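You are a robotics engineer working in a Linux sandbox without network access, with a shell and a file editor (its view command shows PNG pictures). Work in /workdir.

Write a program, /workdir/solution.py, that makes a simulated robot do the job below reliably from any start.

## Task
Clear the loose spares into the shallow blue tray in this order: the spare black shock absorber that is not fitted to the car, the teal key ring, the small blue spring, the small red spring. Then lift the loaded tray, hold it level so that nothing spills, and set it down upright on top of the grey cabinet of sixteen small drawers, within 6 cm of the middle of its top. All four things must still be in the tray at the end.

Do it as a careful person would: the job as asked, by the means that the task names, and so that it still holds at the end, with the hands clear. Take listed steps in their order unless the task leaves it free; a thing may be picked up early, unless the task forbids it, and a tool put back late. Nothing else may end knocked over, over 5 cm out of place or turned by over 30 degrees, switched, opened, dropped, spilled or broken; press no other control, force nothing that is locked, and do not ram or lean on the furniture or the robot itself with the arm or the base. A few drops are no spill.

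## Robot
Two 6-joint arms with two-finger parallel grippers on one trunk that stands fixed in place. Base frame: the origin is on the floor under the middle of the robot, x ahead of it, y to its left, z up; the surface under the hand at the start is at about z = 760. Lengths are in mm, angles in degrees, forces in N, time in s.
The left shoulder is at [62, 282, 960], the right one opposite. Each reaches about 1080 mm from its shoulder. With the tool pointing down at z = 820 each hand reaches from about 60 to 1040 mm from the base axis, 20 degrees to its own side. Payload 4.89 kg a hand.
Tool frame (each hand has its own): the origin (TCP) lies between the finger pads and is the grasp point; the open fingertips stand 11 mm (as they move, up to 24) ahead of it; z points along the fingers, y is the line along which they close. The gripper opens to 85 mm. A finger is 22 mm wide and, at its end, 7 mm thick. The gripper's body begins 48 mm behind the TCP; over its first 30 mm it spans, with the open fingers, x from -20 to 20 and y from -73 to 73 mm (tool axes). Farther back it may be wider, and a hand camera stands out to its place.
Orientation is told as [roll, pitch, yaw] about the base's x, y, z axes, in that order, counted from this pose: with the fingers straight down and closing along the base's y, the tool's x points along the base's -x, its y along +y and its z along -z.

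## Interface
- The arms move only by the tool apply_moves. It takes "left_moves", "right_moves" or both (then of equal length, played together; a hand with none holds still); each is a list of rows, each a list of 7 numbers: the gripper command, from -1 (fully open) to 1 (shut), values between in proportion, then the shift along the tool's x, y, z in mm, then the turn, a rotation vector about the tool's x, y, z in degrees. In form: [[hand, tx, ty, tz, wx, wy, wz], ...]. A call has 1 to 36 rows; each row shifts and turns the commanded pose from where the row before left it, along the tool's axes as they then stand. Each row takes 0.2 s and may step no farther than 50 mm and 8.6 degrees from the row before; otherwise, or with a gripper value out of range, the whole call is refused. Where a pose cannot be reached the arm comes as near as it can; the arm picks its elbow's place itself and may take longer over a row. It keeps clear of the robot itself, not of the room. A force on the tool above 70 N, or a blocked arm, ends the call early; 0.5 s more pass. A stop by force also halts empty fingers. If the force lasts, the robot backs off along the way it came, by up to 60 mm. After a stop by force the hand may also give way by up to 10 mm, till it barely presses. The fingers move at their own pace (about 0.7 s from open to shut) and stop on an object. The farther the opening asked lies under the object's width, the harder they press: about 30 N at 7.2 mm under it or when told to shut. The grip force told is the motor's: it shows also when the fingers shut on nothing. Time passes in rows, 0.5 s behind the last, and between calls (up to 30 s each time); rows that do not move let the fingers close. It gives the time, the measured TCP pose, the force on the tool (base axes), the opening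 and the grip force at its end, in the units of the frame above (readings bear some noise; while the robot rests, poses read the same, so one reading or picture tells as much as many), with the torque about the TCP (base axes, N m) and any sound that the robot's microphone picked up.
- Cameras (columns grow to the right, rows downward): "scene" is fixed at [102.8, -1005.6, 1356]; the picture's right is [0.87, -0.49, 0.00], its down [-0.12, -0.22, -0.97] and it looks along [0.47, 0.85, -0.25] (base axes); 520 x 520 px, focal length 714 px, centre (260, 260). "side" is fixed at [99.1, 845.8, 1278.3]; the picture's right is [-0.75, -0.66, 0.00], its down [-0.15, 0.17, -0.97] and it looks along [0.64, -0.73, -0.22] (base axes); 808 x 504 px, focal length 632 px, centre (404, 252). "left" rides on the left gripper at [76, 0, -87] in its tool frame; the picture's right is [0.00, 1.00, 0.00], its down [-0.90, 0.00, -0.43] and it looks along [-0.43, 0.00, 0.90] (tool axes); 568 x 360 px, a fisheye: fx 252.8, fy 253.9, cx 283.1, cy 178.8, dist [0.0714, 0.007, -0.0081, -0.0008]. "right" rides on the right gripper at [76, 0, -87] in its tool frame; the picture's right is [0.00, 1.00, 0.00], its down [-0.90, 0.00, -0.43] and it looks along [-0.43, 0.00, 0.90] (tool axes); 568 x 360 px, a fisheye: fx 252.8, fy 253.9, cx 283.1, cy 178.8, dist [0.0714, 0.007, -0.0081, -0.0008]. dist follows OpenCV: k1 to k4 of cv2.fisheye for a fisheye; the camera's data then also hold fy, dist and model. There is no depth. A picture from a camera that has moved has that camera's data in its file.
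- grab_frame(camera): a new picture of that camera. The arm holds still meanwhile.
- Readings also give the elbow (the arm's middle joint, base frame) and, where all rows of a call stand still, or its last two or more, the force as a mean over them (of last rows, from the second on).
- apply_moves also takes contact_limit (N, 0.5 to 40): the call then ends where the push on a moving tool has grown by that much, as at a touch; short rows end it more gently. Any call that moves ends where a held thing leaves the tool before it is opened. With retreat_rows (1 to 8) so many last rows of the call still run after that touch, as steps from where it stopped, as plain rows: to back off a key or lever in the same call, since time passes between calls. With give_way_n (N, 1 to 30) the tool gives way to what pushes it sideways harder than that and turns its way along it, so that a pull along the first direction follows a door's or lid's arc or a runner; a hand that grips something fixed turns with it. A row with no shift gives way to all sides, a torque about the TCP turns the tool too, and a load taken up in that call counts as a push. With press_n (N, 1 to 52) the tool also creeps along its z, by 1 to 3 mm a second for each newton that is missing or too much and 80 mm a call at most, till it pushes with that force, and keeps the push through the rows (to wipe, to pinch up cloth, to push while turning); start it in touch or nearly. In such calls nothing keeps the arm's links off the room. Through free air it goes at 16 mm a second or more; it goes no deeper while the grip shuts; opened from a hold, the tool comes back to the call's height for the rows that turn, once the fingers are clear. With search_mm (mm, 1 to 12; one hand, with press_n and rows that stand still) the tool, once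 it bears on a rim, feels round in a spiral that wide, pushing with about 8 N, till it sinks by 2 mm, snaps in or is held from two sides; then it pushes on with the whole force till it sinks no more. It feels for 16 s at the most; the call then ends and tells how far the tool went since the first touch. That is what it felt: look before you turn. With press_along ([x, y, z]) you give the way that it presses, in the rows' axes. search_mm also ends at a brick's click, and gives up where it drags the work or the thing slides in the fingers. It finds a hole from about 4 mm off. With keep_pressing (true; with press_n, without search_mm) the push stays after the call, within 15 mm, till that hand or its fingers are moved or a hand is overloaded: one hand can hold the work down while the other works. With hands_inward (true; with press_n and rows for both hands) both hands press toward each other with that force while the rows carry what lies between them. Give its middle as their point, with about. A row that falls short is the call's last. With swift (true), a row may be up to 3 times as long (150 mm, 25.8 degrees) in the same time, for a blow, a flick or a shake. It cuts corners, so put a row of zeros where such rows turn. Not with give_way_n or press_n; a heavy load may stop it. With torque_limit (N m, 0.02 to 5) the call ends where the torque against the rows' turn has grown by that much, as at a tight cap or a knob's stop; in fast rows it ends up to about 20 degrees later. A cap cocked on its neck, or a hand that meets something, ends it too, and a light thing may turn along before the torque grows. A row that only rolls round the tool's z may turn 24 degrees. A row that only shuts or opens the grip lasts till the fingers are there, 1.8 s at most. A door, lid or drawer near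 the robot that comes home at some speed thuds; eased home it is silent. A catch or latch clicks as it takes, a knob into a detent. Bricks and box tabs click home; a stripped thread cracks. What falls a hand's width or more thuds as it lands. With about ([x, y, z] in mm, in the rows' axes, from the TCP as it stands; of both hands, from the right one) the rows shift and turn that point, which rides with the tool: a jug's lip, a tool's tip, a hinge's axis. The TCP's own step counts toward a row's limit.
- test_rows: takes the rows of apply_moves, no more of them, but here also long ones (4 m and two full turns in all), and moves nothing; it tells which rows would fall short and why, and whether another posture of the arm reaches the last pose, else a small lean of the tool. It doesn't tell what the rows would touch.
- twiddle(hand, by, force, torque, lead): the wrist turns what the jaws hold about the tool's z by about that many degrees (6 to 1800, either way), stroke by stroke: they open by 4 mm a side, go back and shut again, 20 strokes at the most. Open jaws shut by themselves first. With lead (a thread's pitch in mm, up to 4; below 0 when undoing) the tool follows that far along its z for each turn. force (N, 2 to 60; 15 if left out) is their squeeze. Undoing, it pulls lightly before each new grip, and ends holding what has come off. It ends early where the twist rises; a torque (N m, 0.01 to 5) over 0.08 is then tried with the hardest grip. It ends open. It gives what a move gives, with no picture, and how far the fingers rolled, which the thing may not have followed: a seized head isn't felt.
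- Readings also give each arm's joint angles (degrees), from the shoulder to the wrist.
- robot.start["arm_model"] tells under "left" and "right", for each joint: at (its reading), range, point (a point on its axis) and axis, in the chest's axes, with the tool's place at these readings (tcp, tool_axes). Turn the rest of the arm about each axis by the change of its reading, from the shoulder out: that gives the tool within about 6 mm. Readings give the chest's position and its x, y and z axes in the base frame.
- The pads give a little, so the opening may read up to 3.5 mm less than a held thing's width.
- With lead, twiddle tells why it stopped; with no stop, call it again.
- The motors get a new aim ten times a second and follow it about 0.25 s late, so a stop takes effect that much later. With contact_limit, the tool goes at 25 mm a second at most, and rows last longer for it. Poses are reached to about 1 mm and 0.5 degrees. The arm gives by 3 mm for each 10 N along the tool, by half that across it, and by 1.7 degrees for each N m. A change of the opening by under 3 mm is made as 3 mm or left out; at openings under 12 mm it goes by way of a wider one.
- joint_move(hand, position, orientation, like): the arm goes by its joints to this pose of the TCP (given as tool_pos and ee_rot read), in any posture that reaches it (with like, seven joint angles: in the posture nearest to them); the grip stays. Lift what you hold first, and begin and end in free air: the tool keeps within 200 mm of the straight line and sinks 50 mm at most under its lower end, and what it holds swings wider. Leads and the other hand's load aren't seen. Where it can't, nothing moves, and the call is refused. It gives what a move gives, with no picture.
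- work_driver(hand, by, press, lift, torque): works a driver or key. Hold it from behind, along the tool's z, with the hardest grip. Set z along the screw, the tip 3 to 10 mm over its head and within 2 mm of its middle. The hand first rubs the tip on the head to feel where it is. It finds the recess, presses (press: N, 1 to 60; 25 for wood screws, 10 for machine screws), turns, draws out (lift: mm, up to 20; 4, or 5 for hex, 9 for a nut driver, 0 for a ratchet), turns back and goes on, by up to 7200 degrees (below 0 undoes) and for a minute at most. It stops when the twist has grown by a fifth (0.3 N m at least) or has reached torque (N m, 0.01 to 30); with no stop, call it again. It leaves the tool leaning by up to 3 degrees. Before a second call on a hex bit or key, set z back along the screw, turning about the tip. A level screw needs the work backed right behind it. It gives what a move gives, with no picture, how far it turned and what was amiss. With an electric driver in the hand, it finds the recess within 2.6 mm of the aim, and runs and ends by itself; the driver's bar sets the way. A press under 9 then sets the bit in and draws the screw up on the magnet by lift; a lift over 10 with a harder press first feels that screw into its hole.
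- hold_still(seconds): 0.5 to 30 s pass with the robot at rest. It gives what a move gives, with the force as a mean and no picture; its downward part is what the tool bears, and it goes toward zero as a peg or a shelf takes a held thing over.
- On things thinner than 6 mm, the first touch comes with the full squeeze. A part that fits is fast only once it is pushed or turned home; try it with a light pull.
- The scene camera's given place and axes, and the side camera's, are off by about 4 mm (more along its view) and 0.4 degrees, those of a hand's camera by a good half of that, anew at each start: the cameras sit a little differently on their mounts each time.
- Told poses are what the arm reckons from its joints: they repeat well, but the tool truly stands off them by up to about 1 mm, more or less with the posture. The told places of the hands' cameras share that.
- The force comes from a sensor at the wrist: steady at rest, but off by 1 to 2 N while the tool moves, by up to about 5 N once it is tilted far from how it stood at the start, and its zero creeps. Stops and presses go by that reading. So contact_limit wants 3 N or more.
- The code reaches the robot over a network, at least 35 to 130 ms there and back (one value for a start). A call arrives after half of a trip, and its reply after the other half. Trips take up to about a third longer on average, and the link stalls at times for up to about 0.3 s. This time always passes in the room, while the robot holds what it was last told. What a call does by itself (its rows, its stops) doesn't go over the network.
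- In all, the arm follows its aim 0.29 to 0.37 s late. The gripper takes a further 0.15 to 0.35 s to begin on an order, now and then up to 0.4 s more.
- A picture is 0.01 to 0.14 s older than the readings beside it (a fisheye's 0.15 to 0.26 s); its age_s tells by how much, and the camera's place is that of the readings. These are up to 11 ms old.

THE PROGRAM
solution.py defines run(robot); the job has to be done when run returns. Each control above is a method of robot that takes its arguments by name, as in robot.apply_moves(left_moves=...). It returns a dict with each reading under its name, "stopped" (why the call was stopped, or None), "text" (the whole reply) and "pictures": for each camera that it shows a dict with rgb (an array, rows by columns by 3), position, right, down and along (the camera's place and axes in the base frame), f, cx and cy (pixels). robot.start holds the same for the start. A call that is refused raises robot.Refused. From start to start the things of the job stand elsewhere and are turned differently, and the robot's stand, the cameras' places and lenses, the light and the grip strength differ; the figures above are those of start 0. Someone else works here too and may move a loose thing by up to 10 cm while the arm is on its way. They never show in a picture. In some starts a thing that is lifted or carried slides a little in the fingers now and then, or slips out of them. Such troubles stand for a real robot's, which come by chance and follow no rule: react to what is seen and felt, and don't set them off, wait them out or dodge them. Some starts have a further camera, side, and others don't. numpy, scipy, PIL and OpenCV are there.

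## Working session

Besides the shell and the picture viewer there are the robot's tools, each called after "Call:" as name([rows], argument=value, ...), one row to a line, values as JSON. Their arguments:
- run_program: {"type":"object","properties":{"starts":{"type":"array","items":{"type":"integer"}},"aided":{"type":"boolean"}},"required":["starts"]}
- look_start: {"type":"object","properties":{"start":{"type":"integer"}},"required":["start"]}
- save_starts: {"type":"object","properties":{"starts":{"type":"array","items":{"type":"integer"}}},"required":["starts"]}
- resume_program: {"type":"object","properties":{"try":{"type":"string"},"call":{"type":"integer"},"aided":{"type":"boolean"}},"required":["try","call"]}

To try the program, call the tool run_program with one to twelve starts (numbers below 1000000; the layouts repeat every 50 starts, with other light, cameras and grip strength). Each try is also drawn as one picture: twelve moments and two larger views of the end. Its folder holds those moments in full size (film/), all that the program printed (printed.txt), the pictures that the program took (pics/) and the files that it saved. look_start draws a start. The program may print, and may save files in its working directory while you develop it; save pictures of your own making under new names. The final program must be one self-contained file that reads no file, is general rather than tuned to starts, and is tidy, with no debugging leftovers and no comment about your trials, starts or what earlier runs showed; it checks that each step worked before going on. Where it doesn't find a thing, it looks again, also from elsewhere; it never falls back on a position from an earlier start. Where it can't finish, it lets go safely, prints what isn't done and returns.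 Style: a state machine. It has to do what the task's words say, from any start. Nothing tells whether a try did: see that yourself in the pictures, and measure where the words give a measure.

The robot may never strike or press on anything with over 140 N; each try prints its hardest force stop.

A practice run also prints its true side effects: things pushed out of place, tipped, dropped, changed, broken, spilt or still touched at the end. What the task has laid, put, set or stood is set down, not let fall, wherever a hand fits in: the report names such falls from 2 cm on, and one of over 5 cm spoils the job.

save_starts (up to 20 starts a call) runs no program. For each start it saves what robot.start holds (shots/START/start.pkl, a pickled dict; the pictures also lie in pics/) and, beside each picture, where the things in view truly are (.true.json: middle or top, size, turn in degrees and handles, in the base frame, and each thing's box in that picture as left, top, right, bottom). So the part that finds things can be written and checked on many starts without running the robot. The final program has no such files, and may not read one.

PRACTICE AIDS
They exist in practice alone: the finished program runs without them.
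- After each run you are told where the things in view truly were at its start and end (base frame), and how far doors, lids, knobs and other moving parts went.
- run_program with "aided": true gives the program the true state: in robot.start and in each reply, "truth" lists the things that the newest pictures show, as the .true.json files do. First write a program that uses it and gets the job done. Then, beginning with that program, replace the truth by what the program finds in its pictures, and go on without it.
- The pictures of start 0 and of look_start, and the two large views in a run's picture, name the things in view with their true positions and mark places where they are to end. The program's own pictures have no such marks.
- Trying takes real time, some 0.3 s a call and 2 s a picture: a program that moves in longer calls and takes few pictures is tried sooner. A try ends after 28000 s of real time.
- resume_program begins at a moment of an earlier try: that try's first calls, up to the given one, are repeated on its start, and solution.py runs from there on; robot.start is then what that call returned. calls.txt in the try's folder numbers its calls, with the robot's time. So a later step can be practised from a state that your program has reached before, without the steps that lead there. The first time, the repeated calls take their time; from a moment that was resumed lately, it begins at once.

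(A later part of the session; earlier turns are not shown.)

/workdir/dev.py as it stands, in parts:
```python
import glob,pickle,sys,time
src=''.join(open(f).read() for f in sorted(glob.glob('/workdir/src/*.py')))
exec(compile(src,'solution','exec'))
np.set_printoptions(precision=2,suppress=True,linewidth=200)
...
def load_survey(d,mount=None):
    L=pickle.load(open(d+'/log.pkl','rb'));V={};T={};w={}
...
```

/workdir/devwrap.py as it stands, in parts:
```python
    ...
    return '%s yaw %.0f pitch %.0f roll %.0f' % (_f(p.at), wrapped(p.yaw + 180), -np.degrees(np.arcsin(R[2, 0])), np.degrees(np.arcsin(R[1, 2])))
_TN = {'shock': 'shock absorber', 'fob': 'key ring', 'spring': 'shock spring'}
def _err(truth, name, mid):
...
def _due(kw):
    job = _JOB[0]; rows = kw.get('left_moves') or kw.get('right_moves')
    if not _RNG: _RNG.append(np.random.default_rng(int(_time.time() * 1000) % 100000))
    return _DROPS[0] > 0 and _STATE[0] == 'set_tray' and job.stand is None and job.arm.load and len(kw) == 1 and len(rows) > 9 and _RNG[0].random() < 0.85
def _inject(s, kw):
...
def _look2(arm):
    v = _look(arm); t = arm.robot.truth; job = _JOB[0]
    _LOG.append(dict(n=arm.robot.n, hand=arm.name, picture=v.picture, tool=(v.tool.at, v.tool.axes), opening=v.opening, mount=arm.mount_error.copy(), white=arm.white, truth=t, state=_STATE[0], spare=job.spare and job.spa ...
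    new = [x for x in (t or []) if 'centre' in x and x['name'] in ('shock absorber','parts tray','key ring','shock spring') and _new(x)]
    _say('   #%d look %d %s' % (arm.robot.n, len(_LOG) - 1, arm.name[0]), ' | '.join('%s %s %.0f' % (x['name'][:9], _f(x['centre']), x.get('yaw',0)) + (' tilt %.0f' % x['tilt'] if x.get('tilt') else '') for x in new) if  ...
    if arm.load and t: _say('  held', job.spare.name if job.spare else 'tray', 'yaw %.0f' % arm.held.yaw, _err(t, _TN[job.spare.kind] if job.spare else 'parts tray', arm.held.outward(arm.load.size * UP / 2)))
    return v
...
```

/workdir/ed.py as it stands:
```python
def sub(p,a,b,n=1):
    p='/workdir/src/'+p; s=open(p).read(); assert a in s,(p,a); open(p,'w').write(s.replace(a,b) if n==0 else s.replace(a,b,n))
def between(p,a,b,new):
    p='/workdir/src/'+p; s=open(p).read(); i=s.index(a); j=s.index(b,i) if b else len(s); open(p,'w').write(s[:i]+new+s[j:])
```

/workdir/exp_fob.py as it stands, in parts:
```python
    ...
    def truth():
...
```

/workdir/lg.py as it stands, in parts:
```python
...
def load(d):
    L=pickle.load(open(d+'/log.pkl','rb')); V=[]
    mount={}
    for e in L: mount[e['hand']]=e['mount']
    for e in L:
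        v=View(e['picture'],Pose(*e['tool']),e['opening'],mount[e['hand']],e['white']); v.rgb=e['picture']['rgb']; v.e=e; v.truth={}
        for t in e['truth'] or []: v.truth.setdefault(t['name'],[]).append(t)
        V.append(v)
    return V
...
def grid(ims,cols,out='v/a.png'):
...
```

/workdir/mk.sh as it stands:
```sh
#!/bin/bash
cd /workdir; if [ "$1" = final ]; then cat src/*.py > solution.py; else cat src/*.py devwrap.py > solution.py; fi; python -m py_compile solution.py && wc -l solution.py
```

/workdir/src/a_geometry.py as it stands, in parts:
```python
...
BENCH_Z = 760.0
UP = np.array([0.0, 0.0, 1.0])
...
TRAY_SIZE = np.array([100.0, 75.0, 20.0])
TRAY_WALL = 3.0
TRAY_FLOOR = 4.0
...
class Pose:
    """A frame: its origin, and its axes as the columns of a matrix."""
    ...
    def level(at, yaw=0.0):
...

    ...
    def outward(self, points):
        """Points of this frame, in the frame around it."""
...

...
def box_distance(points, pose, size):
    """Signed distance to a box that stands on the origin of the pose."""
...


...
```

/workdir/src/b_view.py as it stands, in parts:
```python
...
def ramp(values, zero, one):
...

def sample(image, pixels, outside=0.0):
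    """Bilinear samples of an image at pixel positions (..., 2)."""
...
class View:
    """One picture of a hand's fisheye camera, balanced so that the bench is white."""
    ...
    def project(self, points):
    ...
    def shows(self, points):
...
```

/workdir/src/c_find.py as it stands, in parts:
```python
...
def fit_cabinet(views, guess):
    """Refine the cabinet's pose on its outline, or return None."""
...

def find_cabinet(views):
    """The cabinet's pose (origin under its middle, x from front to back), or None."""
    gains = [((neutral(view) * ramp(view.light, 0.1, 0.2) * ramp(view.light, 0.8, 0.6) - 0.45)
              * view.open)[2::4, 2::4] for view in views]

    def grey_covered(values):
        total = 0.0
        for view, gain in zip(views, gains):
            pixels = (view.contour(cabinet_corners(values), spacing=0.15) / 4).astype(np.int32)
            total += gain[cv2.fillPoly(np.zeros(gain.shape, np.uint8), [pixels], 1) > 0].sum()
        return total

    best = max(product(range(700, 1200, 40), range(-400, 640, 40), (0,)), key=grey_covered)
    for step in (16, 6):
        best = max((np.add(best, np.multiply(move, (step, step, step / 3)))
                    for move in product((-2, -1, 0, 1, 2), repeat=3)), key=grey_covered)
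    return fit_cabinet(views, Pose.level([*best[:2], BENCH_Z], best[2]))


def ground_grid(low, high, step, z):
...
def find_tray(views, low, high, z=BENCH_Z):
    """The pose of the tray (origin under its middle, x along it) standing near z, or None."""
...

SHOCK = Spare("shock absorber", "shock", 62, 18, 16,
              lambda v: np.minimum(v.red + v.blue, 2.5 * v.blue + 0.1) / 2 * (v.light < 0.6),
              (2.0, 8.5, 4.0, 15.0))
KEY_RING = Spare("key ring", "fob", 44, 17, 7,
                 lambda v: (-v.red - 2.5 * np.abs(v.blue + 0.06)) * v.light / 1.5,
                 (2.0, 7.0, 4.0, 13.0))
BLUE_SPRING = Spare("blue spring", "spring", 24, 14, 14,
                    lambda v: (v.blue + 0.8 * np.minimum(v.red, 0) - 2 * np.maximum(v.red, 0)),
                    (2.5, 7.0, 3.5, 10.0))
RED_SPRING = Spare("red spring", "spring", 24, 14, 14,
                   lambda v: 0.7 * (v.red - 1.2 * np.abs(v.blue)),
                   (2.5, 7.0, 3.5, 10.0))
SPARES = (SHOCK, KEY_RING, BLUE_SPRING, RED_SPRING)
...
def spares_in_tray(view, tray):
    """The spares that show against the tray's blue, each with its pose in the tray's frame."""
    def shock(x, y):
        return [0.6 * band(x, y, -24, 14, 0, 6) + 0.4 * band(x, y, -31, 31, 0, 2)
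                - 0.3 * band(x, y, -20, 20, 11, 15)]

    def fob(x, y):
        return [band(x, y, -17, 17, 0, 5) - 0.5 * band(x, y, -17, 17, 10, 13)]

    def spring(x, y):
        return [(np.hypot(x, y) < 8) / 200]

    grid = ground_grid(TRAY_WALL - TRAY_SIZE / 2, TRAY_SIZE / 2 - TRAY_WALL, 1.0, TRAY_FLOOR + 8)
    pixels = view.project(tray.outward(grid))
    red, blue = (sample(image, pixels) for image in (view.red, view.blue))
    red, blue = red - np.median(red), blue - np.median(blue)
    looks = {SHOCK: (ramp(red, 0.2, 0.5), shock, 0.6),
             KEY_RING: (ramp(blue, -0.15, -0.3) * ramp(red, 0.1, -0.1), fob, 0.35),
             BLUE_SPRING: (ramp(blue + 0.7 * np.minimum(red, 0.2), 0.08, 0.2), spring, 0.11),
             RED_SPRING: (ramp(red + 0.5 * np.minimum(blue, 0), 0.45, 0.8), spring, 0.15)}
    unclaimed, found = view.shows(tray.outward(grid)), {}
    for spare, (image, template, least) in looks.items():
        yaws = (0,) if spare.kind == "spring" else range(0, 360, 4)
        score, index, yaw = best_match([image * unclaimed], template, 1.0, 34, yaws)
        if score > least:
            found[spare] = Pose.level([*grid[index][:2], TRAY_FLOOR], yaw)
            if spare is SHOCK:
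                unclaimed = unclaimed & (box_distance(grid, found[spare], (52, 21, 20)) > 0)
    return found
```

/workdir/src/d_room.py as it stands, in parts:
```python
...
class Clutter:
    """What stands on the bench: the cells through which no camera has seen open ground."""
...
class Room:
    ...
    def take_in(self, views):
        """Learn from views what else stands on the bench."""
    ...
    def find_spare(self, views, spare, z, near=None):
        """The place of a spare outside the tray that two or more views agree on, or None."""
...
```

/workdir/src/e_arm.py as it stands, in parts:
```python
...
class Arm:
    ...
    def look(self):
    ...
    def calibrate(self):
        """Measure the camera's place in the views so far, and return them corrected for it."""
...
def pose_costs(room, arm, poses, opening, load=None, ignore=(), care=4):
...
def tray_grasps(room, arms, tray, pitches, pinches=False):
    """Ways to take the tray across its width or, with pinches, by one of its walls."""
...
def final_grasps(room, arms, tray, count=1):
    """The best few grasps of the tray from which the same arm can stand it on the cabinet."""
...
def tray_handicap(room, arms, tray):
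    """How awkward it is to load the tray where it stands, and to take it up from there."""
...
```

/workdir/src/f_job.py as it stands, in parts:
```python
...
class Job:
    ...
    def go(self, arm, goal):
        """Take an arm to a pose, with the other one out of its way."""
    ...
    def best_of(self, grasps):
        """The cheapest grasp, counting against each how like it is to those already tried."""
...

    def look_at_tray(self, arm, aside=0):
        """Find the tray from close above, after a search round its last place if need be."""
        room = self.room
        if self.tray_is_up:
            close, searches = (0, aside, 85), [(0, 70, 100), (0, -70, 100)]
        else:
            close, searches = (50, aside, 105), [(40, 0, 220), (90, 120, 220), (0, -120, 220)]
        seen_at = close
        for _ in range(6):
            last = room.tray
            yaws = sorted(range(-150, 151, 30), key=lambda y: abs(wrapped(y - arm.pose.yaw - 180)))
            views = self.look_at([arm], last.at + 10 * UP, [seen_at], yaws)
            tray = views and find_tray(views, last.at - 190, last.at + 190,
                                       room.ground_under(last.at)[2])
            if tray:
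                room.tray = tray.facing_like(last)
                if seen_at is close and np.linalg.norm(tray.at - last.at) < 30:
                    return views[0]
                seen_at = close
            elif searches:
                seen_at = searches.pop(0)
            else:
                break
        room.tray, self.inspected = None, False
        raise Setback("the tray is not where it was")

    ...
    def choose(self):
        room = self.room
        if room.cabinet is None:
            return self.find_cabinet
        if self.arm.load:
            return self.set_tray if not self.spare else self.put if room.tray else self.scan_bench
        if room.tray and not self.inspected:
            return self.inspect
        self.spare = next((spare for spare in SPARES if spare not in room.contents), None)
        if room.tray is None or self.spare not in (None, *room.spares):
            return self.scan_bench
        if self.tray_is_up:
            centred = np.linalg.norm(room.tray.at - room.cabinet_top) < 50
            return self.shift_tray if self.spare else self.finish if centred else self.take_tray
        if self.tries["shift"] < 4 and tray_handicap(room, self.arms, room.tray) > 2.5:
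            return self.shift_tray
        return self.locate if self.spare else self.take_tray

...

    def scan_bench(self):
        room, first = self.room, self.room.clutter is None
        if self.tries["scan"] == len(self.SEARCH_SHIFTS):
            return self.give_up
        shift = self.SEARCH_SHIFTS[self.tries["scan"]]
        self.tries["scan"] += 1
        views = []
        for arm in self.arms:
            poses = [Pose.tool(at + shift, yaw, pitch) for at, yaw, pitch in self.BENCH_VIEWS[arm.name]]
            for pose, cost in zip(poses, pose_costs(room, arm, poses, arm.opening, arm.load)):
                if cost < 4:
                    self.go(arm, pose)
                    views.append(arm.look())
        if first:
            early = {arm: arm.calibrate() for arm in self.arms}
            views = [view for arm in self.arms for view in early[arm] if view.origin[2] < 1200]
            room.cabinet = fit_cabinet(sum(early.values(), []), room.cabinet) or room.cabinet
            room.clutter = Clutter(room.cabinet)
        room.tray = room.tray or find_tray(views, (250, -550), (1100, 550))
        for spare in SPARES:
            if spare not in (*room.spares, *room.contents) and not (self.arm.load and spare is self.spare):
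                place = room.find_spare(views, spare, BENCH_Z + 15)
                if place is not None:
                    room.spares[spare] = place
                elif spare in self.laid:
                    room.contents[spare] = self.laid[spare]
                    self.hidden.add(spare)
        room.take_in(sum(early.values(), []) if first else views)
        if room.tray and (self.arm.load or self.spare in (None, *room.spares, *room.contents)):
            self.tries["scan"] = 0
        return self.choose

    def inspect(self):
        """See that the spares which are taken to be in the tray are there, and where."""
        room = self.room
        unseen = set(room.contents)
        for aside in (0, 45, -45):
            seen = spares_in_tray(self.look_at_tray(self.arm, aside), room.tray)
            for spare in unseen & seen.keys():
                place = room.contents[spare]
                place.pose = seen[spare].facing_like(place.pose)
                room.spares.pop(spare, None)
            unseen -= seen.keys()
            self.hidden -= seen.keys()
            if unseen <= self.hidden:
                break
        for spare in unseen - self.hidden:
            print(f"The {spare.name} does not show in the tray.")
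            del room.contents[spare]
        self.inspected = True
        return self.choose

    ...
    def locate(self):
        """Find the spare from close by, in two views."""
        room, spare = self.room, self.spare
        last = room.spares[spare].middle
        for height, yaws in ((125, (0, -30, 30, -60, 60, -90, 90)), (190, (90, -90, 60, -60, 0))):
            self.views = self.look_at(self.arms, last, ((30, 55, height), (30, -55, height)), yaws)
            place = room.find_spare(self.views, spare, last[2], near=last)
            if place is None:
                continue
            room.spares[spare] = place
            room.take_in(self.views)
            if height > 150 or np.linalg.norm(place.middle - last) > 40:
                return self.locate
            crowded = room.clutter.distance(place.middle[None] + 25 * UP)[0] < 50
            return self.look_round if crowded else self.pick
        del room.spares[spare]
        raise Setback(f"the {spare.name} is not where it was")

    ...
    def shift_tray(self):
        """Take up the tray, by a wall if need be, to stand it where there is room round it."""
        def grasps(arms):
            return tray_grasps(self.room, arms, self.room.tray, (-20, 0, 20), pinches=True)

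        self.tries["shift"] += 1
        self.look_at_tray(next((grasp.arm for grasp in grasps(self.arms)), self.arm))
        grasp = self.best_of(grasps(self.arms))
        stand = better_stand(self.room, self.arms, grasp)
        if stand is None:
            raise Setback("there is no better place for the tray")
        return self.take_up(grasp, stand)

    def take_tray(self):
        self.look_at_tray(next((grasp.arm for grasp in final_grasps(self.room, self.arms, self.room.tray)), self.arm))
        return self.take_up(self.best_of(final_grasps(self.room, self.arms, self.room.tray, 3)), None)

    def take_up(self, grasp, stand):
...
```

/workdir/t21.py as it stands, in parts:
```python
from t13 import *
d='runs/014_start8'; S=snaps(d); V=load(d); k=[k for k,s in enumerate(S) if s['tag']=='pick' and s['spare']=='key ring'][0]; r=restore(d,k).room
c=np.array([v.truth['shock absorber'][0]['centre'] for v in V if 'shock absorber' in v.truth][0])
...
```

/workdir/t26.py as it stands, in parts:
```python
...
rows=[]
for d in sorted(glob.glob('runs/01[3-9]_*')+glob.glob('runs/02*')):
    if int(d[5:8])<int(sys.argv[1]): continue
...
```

View /workdir/v/a.png

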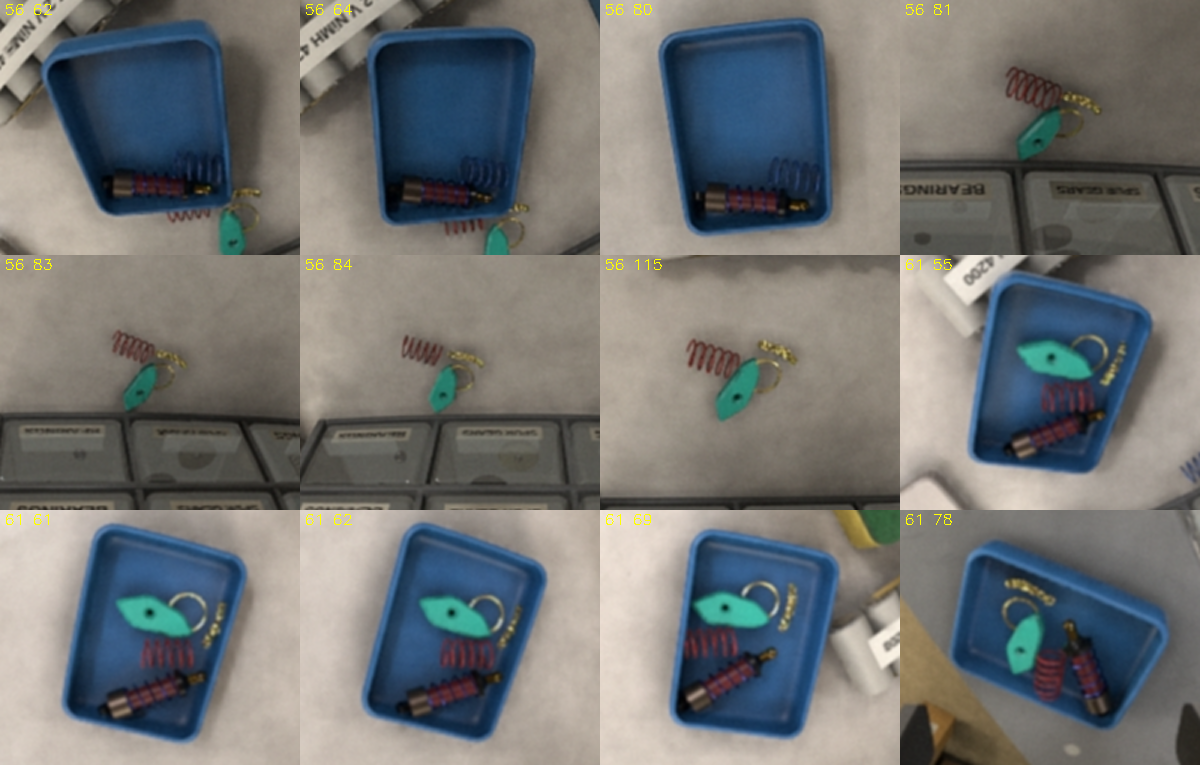

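```bash
cd /workdir && cat > t29.py <<'E'
from lg import *
import os
def cases():
    out=[]
    for d in sorted(glob.glob('runs/01[4-9]_*')+glob.glob('runs/02*')):
        if not os.path.exists(d+'/log.pkl'): continue
        V=load(d); col={}
        for i,v in enumerate(V):
            if v.e['state']=='inspect' and 'parts tray' in v.truth:
                t=v.truth['parts tray'][0]; tr=find_tray([v],np.array(t['centre'])-100,np.array(t['centre'])+100,1060 if t['centre'][2]>1000 else 760)
                if tr is None or np.linalg.norm(v.origin-tr.at)>240: continue
                ins=lambda n:[x for x in v.truth.get(n,[]) if box_distance(np.array(x['centre'],float),tr,TRAY_SIZE+10*UP)<0]
                n=len(ins('shock spring')); have={SHOCK.name:bool(ins('shock absorber')),KEY_RING.name:bool(ins('key ring')),BLUE_SPRING.name:n>0,RED_SPRING.name:n>1}
                if d=='runs/018_start61' and n==1 and i>50: have[BLUE_SPRING.name],have[RED_SPRING.name]=False,True
                out.append((d,i,v.picture,(v.tool.at,v.tool.axes),v.opening,v.e['mount'],v.e['white'],(tr.at,tr.axes),have))
    return out
if len(sys.argv)>1 or not os.path.exists('v/cases.pkl'): pickle.dump(cases(),open('v/cases.pkl','wb'))
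C=pickle.load(open('v/cases.pkl','rb')); bm=best_match; sc=[]
def best_match(*a):
    r=bm(*a); sc.append(r[0]); return r
S={}
for d,i,p,tool,o,m,w,tr,have in C:
    v=View(p,Pose(*tool),o,m,w); sc.clear(); f=spares_in_tray(v,Pose(*tr))
    order=[SHOCK,KEY_RING,RED_SPRING,BLUE_SPRING] if src.index('RED_SPRING: (ramp')<src.index('BLUE_SPRING: (ramp') else SPARES
    for s,x in zip(order,sc): S.setdefault((s.name,have[s.name]),[]).append((round(float(x),2),d[6:].replace('start',''),i))
for k in sorted(S):
    a=sorted(S[k]); print(k,len(a),a[:6] if k[1] else a[-4:], np.median([x[0] for x in a]))
E
python t29.py
```

```text
(no output)
```

```bash
cd /workdir && python - <<'E'
from lg import *
V=load('runs/018_start61'); v=V[61]; t=v.truth['parts tray'][0]; print(t, v.e['state']); print(find_tray([v],np.array(t['centre'])-100,np.array(t['centre'])+100,760), v.origin)
E
```

```text
{'name': 'parts tray', 'centre': [610.0, 9.0, 770.0], 'size': [100.0, 75.0, 20.0], 'yaw': -44.0, 'tilt': 0, 'foot_top_z': [760.0, 780.0]} inspect
Pose(at=array([609.68,   9.05, 760.  ]), axes=array([[-0.72, -0.69,  0.  ],
       [ 0.69, -0.72,  0.  ],
       [ 0.  ,  0.  ,  1.  ]])) [588.85  21.37 965.01]
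```

```bash
cd /workdir && ls -la v/cases.pkl; python t29.py x;  ls -la v/cases.pkl
```

```text
-rw-r--r-- 1 agent agent 142534438 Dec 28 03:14 v/cases.pkl
-rw-r--r-- 1 agent agent 142534438 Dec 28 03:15 v/cases.pkl
```

```bash
cd /workdir && sed -i 's/^S={}$/import dev; dev.best_match=best_match\nS={}/' t29.py && python t29.py && python - <<'E'
from ed import *
C='c_find.py'
between(C,'    looks = {SHOCK: (ramp(red, 0.2, 0.5)',None,'''    looks = {SHOCK: (ramp(red, 0.2, 0.5), shock, 0.6),
             KEY_RING: (ramp(blue, -0.15, -0.3) * ramp(red, 0.1, -0.1), fob, 0.35),
             RED_SPRING: (ramp(red + 0.5 * np.minimum(blue, 0), 0.45, 0.8), spring, 0.15),
             BLUE_SPRING: (ramp(blue + 0.7 * np.minimum(red, 0.2), 0.08, 0.2), spring, 0.11)}
    unclaimed, found = view.shows(tray.outward(grid)), {}
    for spare, (image, template, least) in looks.items():
        yaws = (0,) if spare.kind == "spring" else range(0, 360, 4)
        score, index, yaw = best_match([image * unclaimed], template, 1.0, 34, yaws)
        if score > least:
            found[spare] = Pose.level([*grid[index][:2], TRAY_FLOOR], yaw)
        if spare is SHOCK and spare in found:
            unclaimed = unclaimed & (box_distance(grid, found[spare], (52, 21, 20)) > 0)
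        if spare is RED_SPRING:
            unclaimed = unclaimed & ~ndimage.binary_dilation(image * unclaimed > 0.4, iterations=4)
    return found
''')
E
python t29.py
```

```text
('blue spring', False) 95 [(0.14, '15_21', 29), (0.16, '18_61', 78), (0.4, '18_61', 55), (0.43, '18_61', 54)] 0.01
('blue spring', True) 137 [(0.14, '14_8', 52), (0.18, '15_24', 57), (0.19, '18_55', 84), (0.19, '18_56', 62), (0.2, '18_55', 83), (0.21, '17_70', 47)] 0.41
('key ring', False) 55 [(0.0, '18_64', 22), (0.0, '18_69', 18), (0.0, '18_69', 27), (0.0, '18_71', 22)] 0.0
('key ring', True) 177 [(0.74, '17_28', 57), (0.77, '15_18', 70), (0.78, '15_8', 52), (0.81, '17_27', 52), (0.88, '18_52', 54), (0.92, '17_50', 61)] 0.99
('red spring', False) 139 [(0.0, '18_71', 29), (0.0, '18_71', 36), (0.01, '14_16', 27), (0.01, '18_56', 64)] 0.0
('red spring', True) 93 [(0.01, '18_62', 91), (0.02, '17_64', 50), (0.43, '18_61', 54), (0.47, '17_28', 50), (0.51, '18_61', 55), (0.53, '15_24', 57)] 0.82
('shock absorber', False) 13 [(0.02, '18_55', 21), (0.04, '18_69', 18), (0.07, '15_15', 20), (0.07, '15_24', 19)] 0.02
('shock absorber', True) 219 [(0.64, '17_64', 50), (0.68, '18_62', 61), (0.76, '18_62', 58), (0.78, '18_62', 60), (0.8, '18_62', 59), (0.8, '18_62', 91)] 0.91
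('blue spring', False) 95 [(0.06, '18_61', 22), (0.06, '18_61', 78), (0.08, '18_71', 22), (0.14, '15_21', 29)] 0.01
('blue spring', True) 137 [(0.14, '14_8', 52), (0.18, '15_24', 57), (0.19, '18_55', 84), (0.19, '18_56', 62), (0.2, '18_55', 83), (0.2, '18_55', 116)] 0.41
('key ring', False) 55 [(0.0, '18_64', 22), (0.0, '18_69', 18), (0.0, '18_69', 27), (0.0, '18_71', 22)] 0.0
('key ring', True) 177 [(0.74, '17_28', 57), (0.77, '15_18', 70), (0.78, '15_8', 52), (0.81, '17_27', 52), (0.88, '18_52', 54), (0.92, '17_50', 61)] 0.99
('red spring', False) 139 [(0.0, '18_71', 29), (0.0, '18_71', 36), (0.01, '14_16', 27), (0.01, '18_56', 64)] 0.0
('red spring', True) 93 [(0.01, '18_62', 91), (0.02, '17_64', 50), (0.43, '18_61', 54), (0.47, '17_28', 50), (0.51, '18_61', 55), (0.53, '15_24', 57)] 0.82
('shock absorber', False) 13 [(0.02, '18_55', 21), (0.04, '18_69', 18), (0.07, '15_15', 20), (0.07, '15_24', 19)] 0.02
('shock absorber', True) 219 [(0.64, '17_64', 50), (0.68, '18_62', 61), (0.76, '18_62', 58), (0.78, '18_62', 60), (0.8, '18_62', 59), (0.8, '18_62', 91)] 0.91
```

```bash
cd /workdir && python - <<'E'
from lg import *
ims=[]
for d,i in (('015_start21',29),('014_start8',52),('015_start24',57),('018_start55',84),('018_start62',91),('018_start62',90),('017_start64',50),('018_start71',22)):
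    V=load('runs/'+d); v=V[i]; im=np.ascontiguousarray(v.rgb[:,:,::-1]); t=v.truth.get('parts tray')
    c=v.project(np.array(t[0]['centre'],float))
    im=cv2.getRectSubPix(im,(150,150),(float(c[0]),float(c[1]))); im=cv2.resize(im,None,fx=2,fy=2,interpolation=cv2.INTER_CUBIC); cv2.putText(im,d[-2:]+' '+str(i),(4,14),0,0.5,(0,255,255),1); ims.append(im)
grid(ims,4)
E
```

```text
(no output)
```

View /workdir/v/a.png

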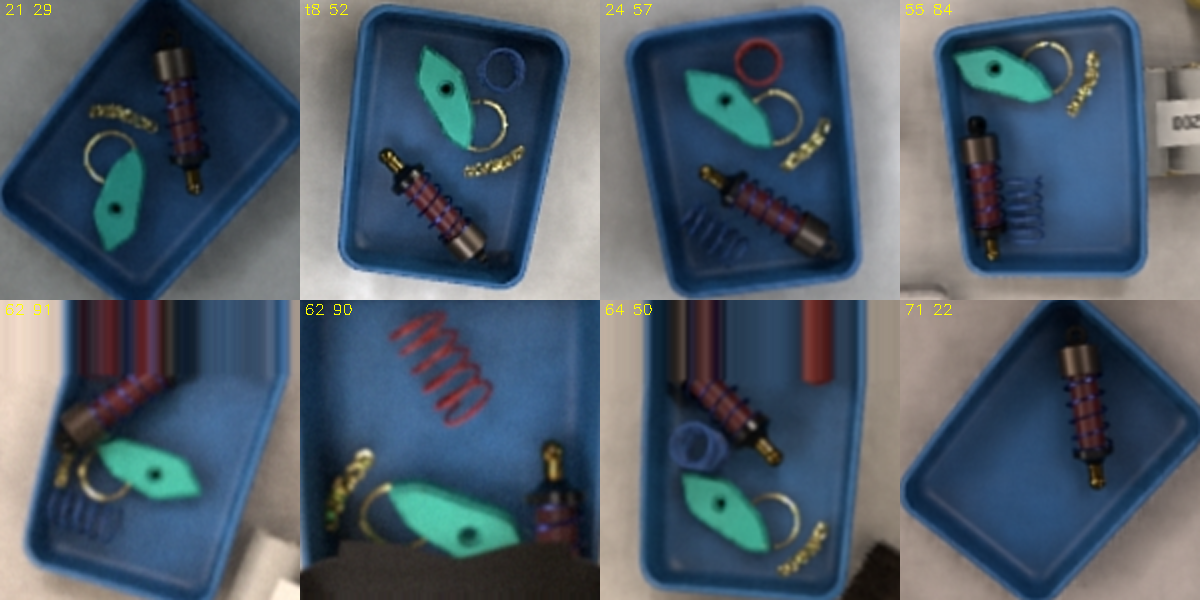

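```bash
cd /workdir && cat > t30.py <<'E'
from lg import *
import dev
C=pickle.load(open('v/cases.pkl','rb')); bm=best_match; im=[]
def f(*a): im.append(a[0][0]); return bm(*a)
dev.best_match=f; out=[]
for d,i,p,tool,o,m,w,tr,have in C:
    if (d[5:],i) in (('015_start21',29),('014_start8',52),('015_start24',57),('018_start71',22)):
        v=View(p,Pose(*tool),o,m,w); im.clear(); spares_in_tray(v,Pose(*tr))
        g=ground_grid(TRAY_WALL - TRAY_SIZE / 2, TRAY_SIZE / 2 - TRAY_WALL, 1.0, TRAY_FLOOR + 8); px=v.project(Pose(*tr).outward(g))
        rgb=np.stack([sample(p['rgb'][...,c].astype(float),px) for c in (2,1,0)],-1)
        for x in (rgb*1.5,np.repeat(im[-1][...,None]*255,3,2)): out.append(cv2.resize(np.clip(x,0,255).astype(np.uint8),None,fx=2,fy=2))
grid(out,8)
E
python t30.py
```

```text
(no output)
```

View /workdir/v/a.png

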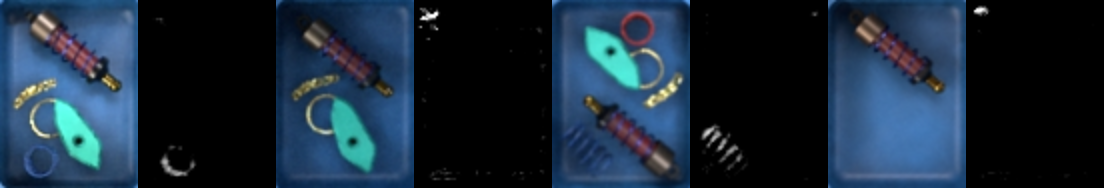

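```bash
cd /workdir && python - <<'E'
from ed import *
C='c_find.py'; J='f_job.py'
sub(C,'''            unclaimed = unclaimed & (box_distance(grid, found[spare], (52, 21, 20)) > 0)
        if spare is RED_SPRING:
            unclaimed = unclaimed & ~ndimage''','''            for size in ((52, 21, 20), (72, 12, 20)):
                unclaimed &= box_distance(grid, found[spare], size) > 0
        if spare is RED_SPRING:
            unclaimed &= ~ndimage''')
between(J,'        if room.tray is None or self.spare not in','    def find_cabinet','''        if room.tray is None:
            return self.scan_bench
        if self.tray_is_up:
            centred = np.linalg.norm(room.tray.at - room.cabinet_top) < 50
            if self.spare is None:
                return self.finish if centred else self.take_tray
            return self.shift_tray if self.spare in room.spares else self.scan_bench
        if self.tries["shift"] < 4 and tray_handicap(room, self.arms, room.tray) > 2.5:
            return self.shift_tray
        if self.spare is None:
            return self.take_tray
        return self.locate if self.spare in room.spares else self.scan_bench

''')
between(J,'    def scan_bench','    def inspect','''    def scan_bench(self):
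        """Look over the bench for the tray and for the spares whose places are not known."""
        room = self.room
        if self.tries["scan"] == len(self.SEARCH_SHIFTS):
            return self.give_up
        views = self.bench_views(self.SEARCH_SHIFTS[self.tries["scan"]])
        self.tries["scan"] += 1
        all_views = views
        if room.clutter is None:
            all_views = [view for arm in self.arms for view in arm.calibrate()]
            views = [view for view in all_views if view.origin[2] < 1200]
            room.cabinet = fit_cabinet(all_views, room.cabinet) or room.cabinet
            room.clutter = Clutter(room.cabinet)
        room.tray = room.tray or find_tray(views, (250, -550), (1100, 550))
        known = {*room.spares, *room.contents, self.arm.load and self.spare}
        for spare in (spare for spare in SPARES if spare not in known):
            place = room.find_spare(views, spare, BENCH_Z + 15)
            if place is not None:
                room.spares[spare] = place
            elif spare in self.laid and self.tries["scan"] == len(self.SEARCH_SHIFTS):
                room.contents[spare] = self.laid[spare]
                self.hidden.add(spare)
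        room.take_in(all_views)
        if room.tray and (self.arm.load or self.spare in (None, *room.spares, *room.contents)):
            self.tries["scan"] = 0
        return self.choose

''')
sub(J,'''    def look_at_tray(self''','''    def bench_views(self, shift):
        views = []
        for arm in self.arms:
            poses = [Pose.tool(at + shift, *angles) for at, *angles in self.BENCH_VIEWS[arm.name]]
            for pose, cost in zip(poses, pose_costs(self.room, arm, poses, arm.opening, arm.load)):
                if cost < 4:
                    self.go(arm, pose)
                    views.append(arm.look())
        return views

    def look_at_tray(self''')
sub(J,'''            if height > 150 or np.linalg.norm(place.middle - last) > 40:
''','''            if np.linalg.norm(place.middle - last) > (5 if height > 150 else 40):
''')
sub(J,'''        self.look_at_tray(next((grasp.arm for grasp in final_grasps(self.room, self.arms, self.room.tray)), self.arm))
        return self.take_up(self.best_of(final_grasps(self.room, self.arms, self.room.tray, 3)), None)
''','''        """Take up the loaded tray across its width, to carry it to the cabinet."""
        def grasps(count):
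            return final_grasps(self.room, self.arms, self.room.tray, count)

        self.look_at_tray(next((grasp.arm for grasp in grasps(1)), self.arm))
        return self.take_up(self.best_of(grasps(3)), None)
''')
sub(J,'''        def grasps(arms):
            return tray_grasps(self.room, arms, self.room.tray, (-20, 0, 20), pinches=True)
''','''        def grasps():
            return tray_grasps(self.room, self.arms, self.room.tray, (-20, 0, 20), pinches=True)
''')
sub(J,'grasps(self.arms)','grasps()',0)
E
./mk.sh; python t29.py | head -2; sed -n '/^def calibrate\|def calibrate/,+6p' src/e_arm.py | head -8; grep -n "_RNG.append" devwrap.py | cut -c1-120; sed -i 's/np.random.default_rng(int(_time.time() \* 1000) % 100000)/np.random.default_rng(int(abs(job.arm.pose.at).sum() * 1000))/; s/random() < 0.85/random() < 0.95/' devwrap.py; ./mk.sh
```

```text
1925 solution.py
('blue spring', False) 95 [(0.04, '18_61', 22), (0.05, '17_60', 31), (0.06, '17_70', 31), (0.06, '18_61', 78)] 0.01
('blue spring', True) 137 [(0.14, '14_8', 52), (0.18, '15_24', 57), (0.19, '18_55', 84), (0.19, '18_56', 62), (0.2, '18_55', 83), (0.2, '18_55', 116)] 0.41
    def calibrate(self):
        """Measure the camera's place in the views so far, and return them corrected for it."""
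        views, self.first_views = self.first_views, None
        self.mount_error = measure_mount_error(views)
        return [View(v.picture, v.tool, v.opening, self.mount_error, self.white) for v in views]


22:    if not _RNG: _RNG.append(np.random.default_rng(int(_time.time() * 1000) % 100000))
1925 solution.py
```

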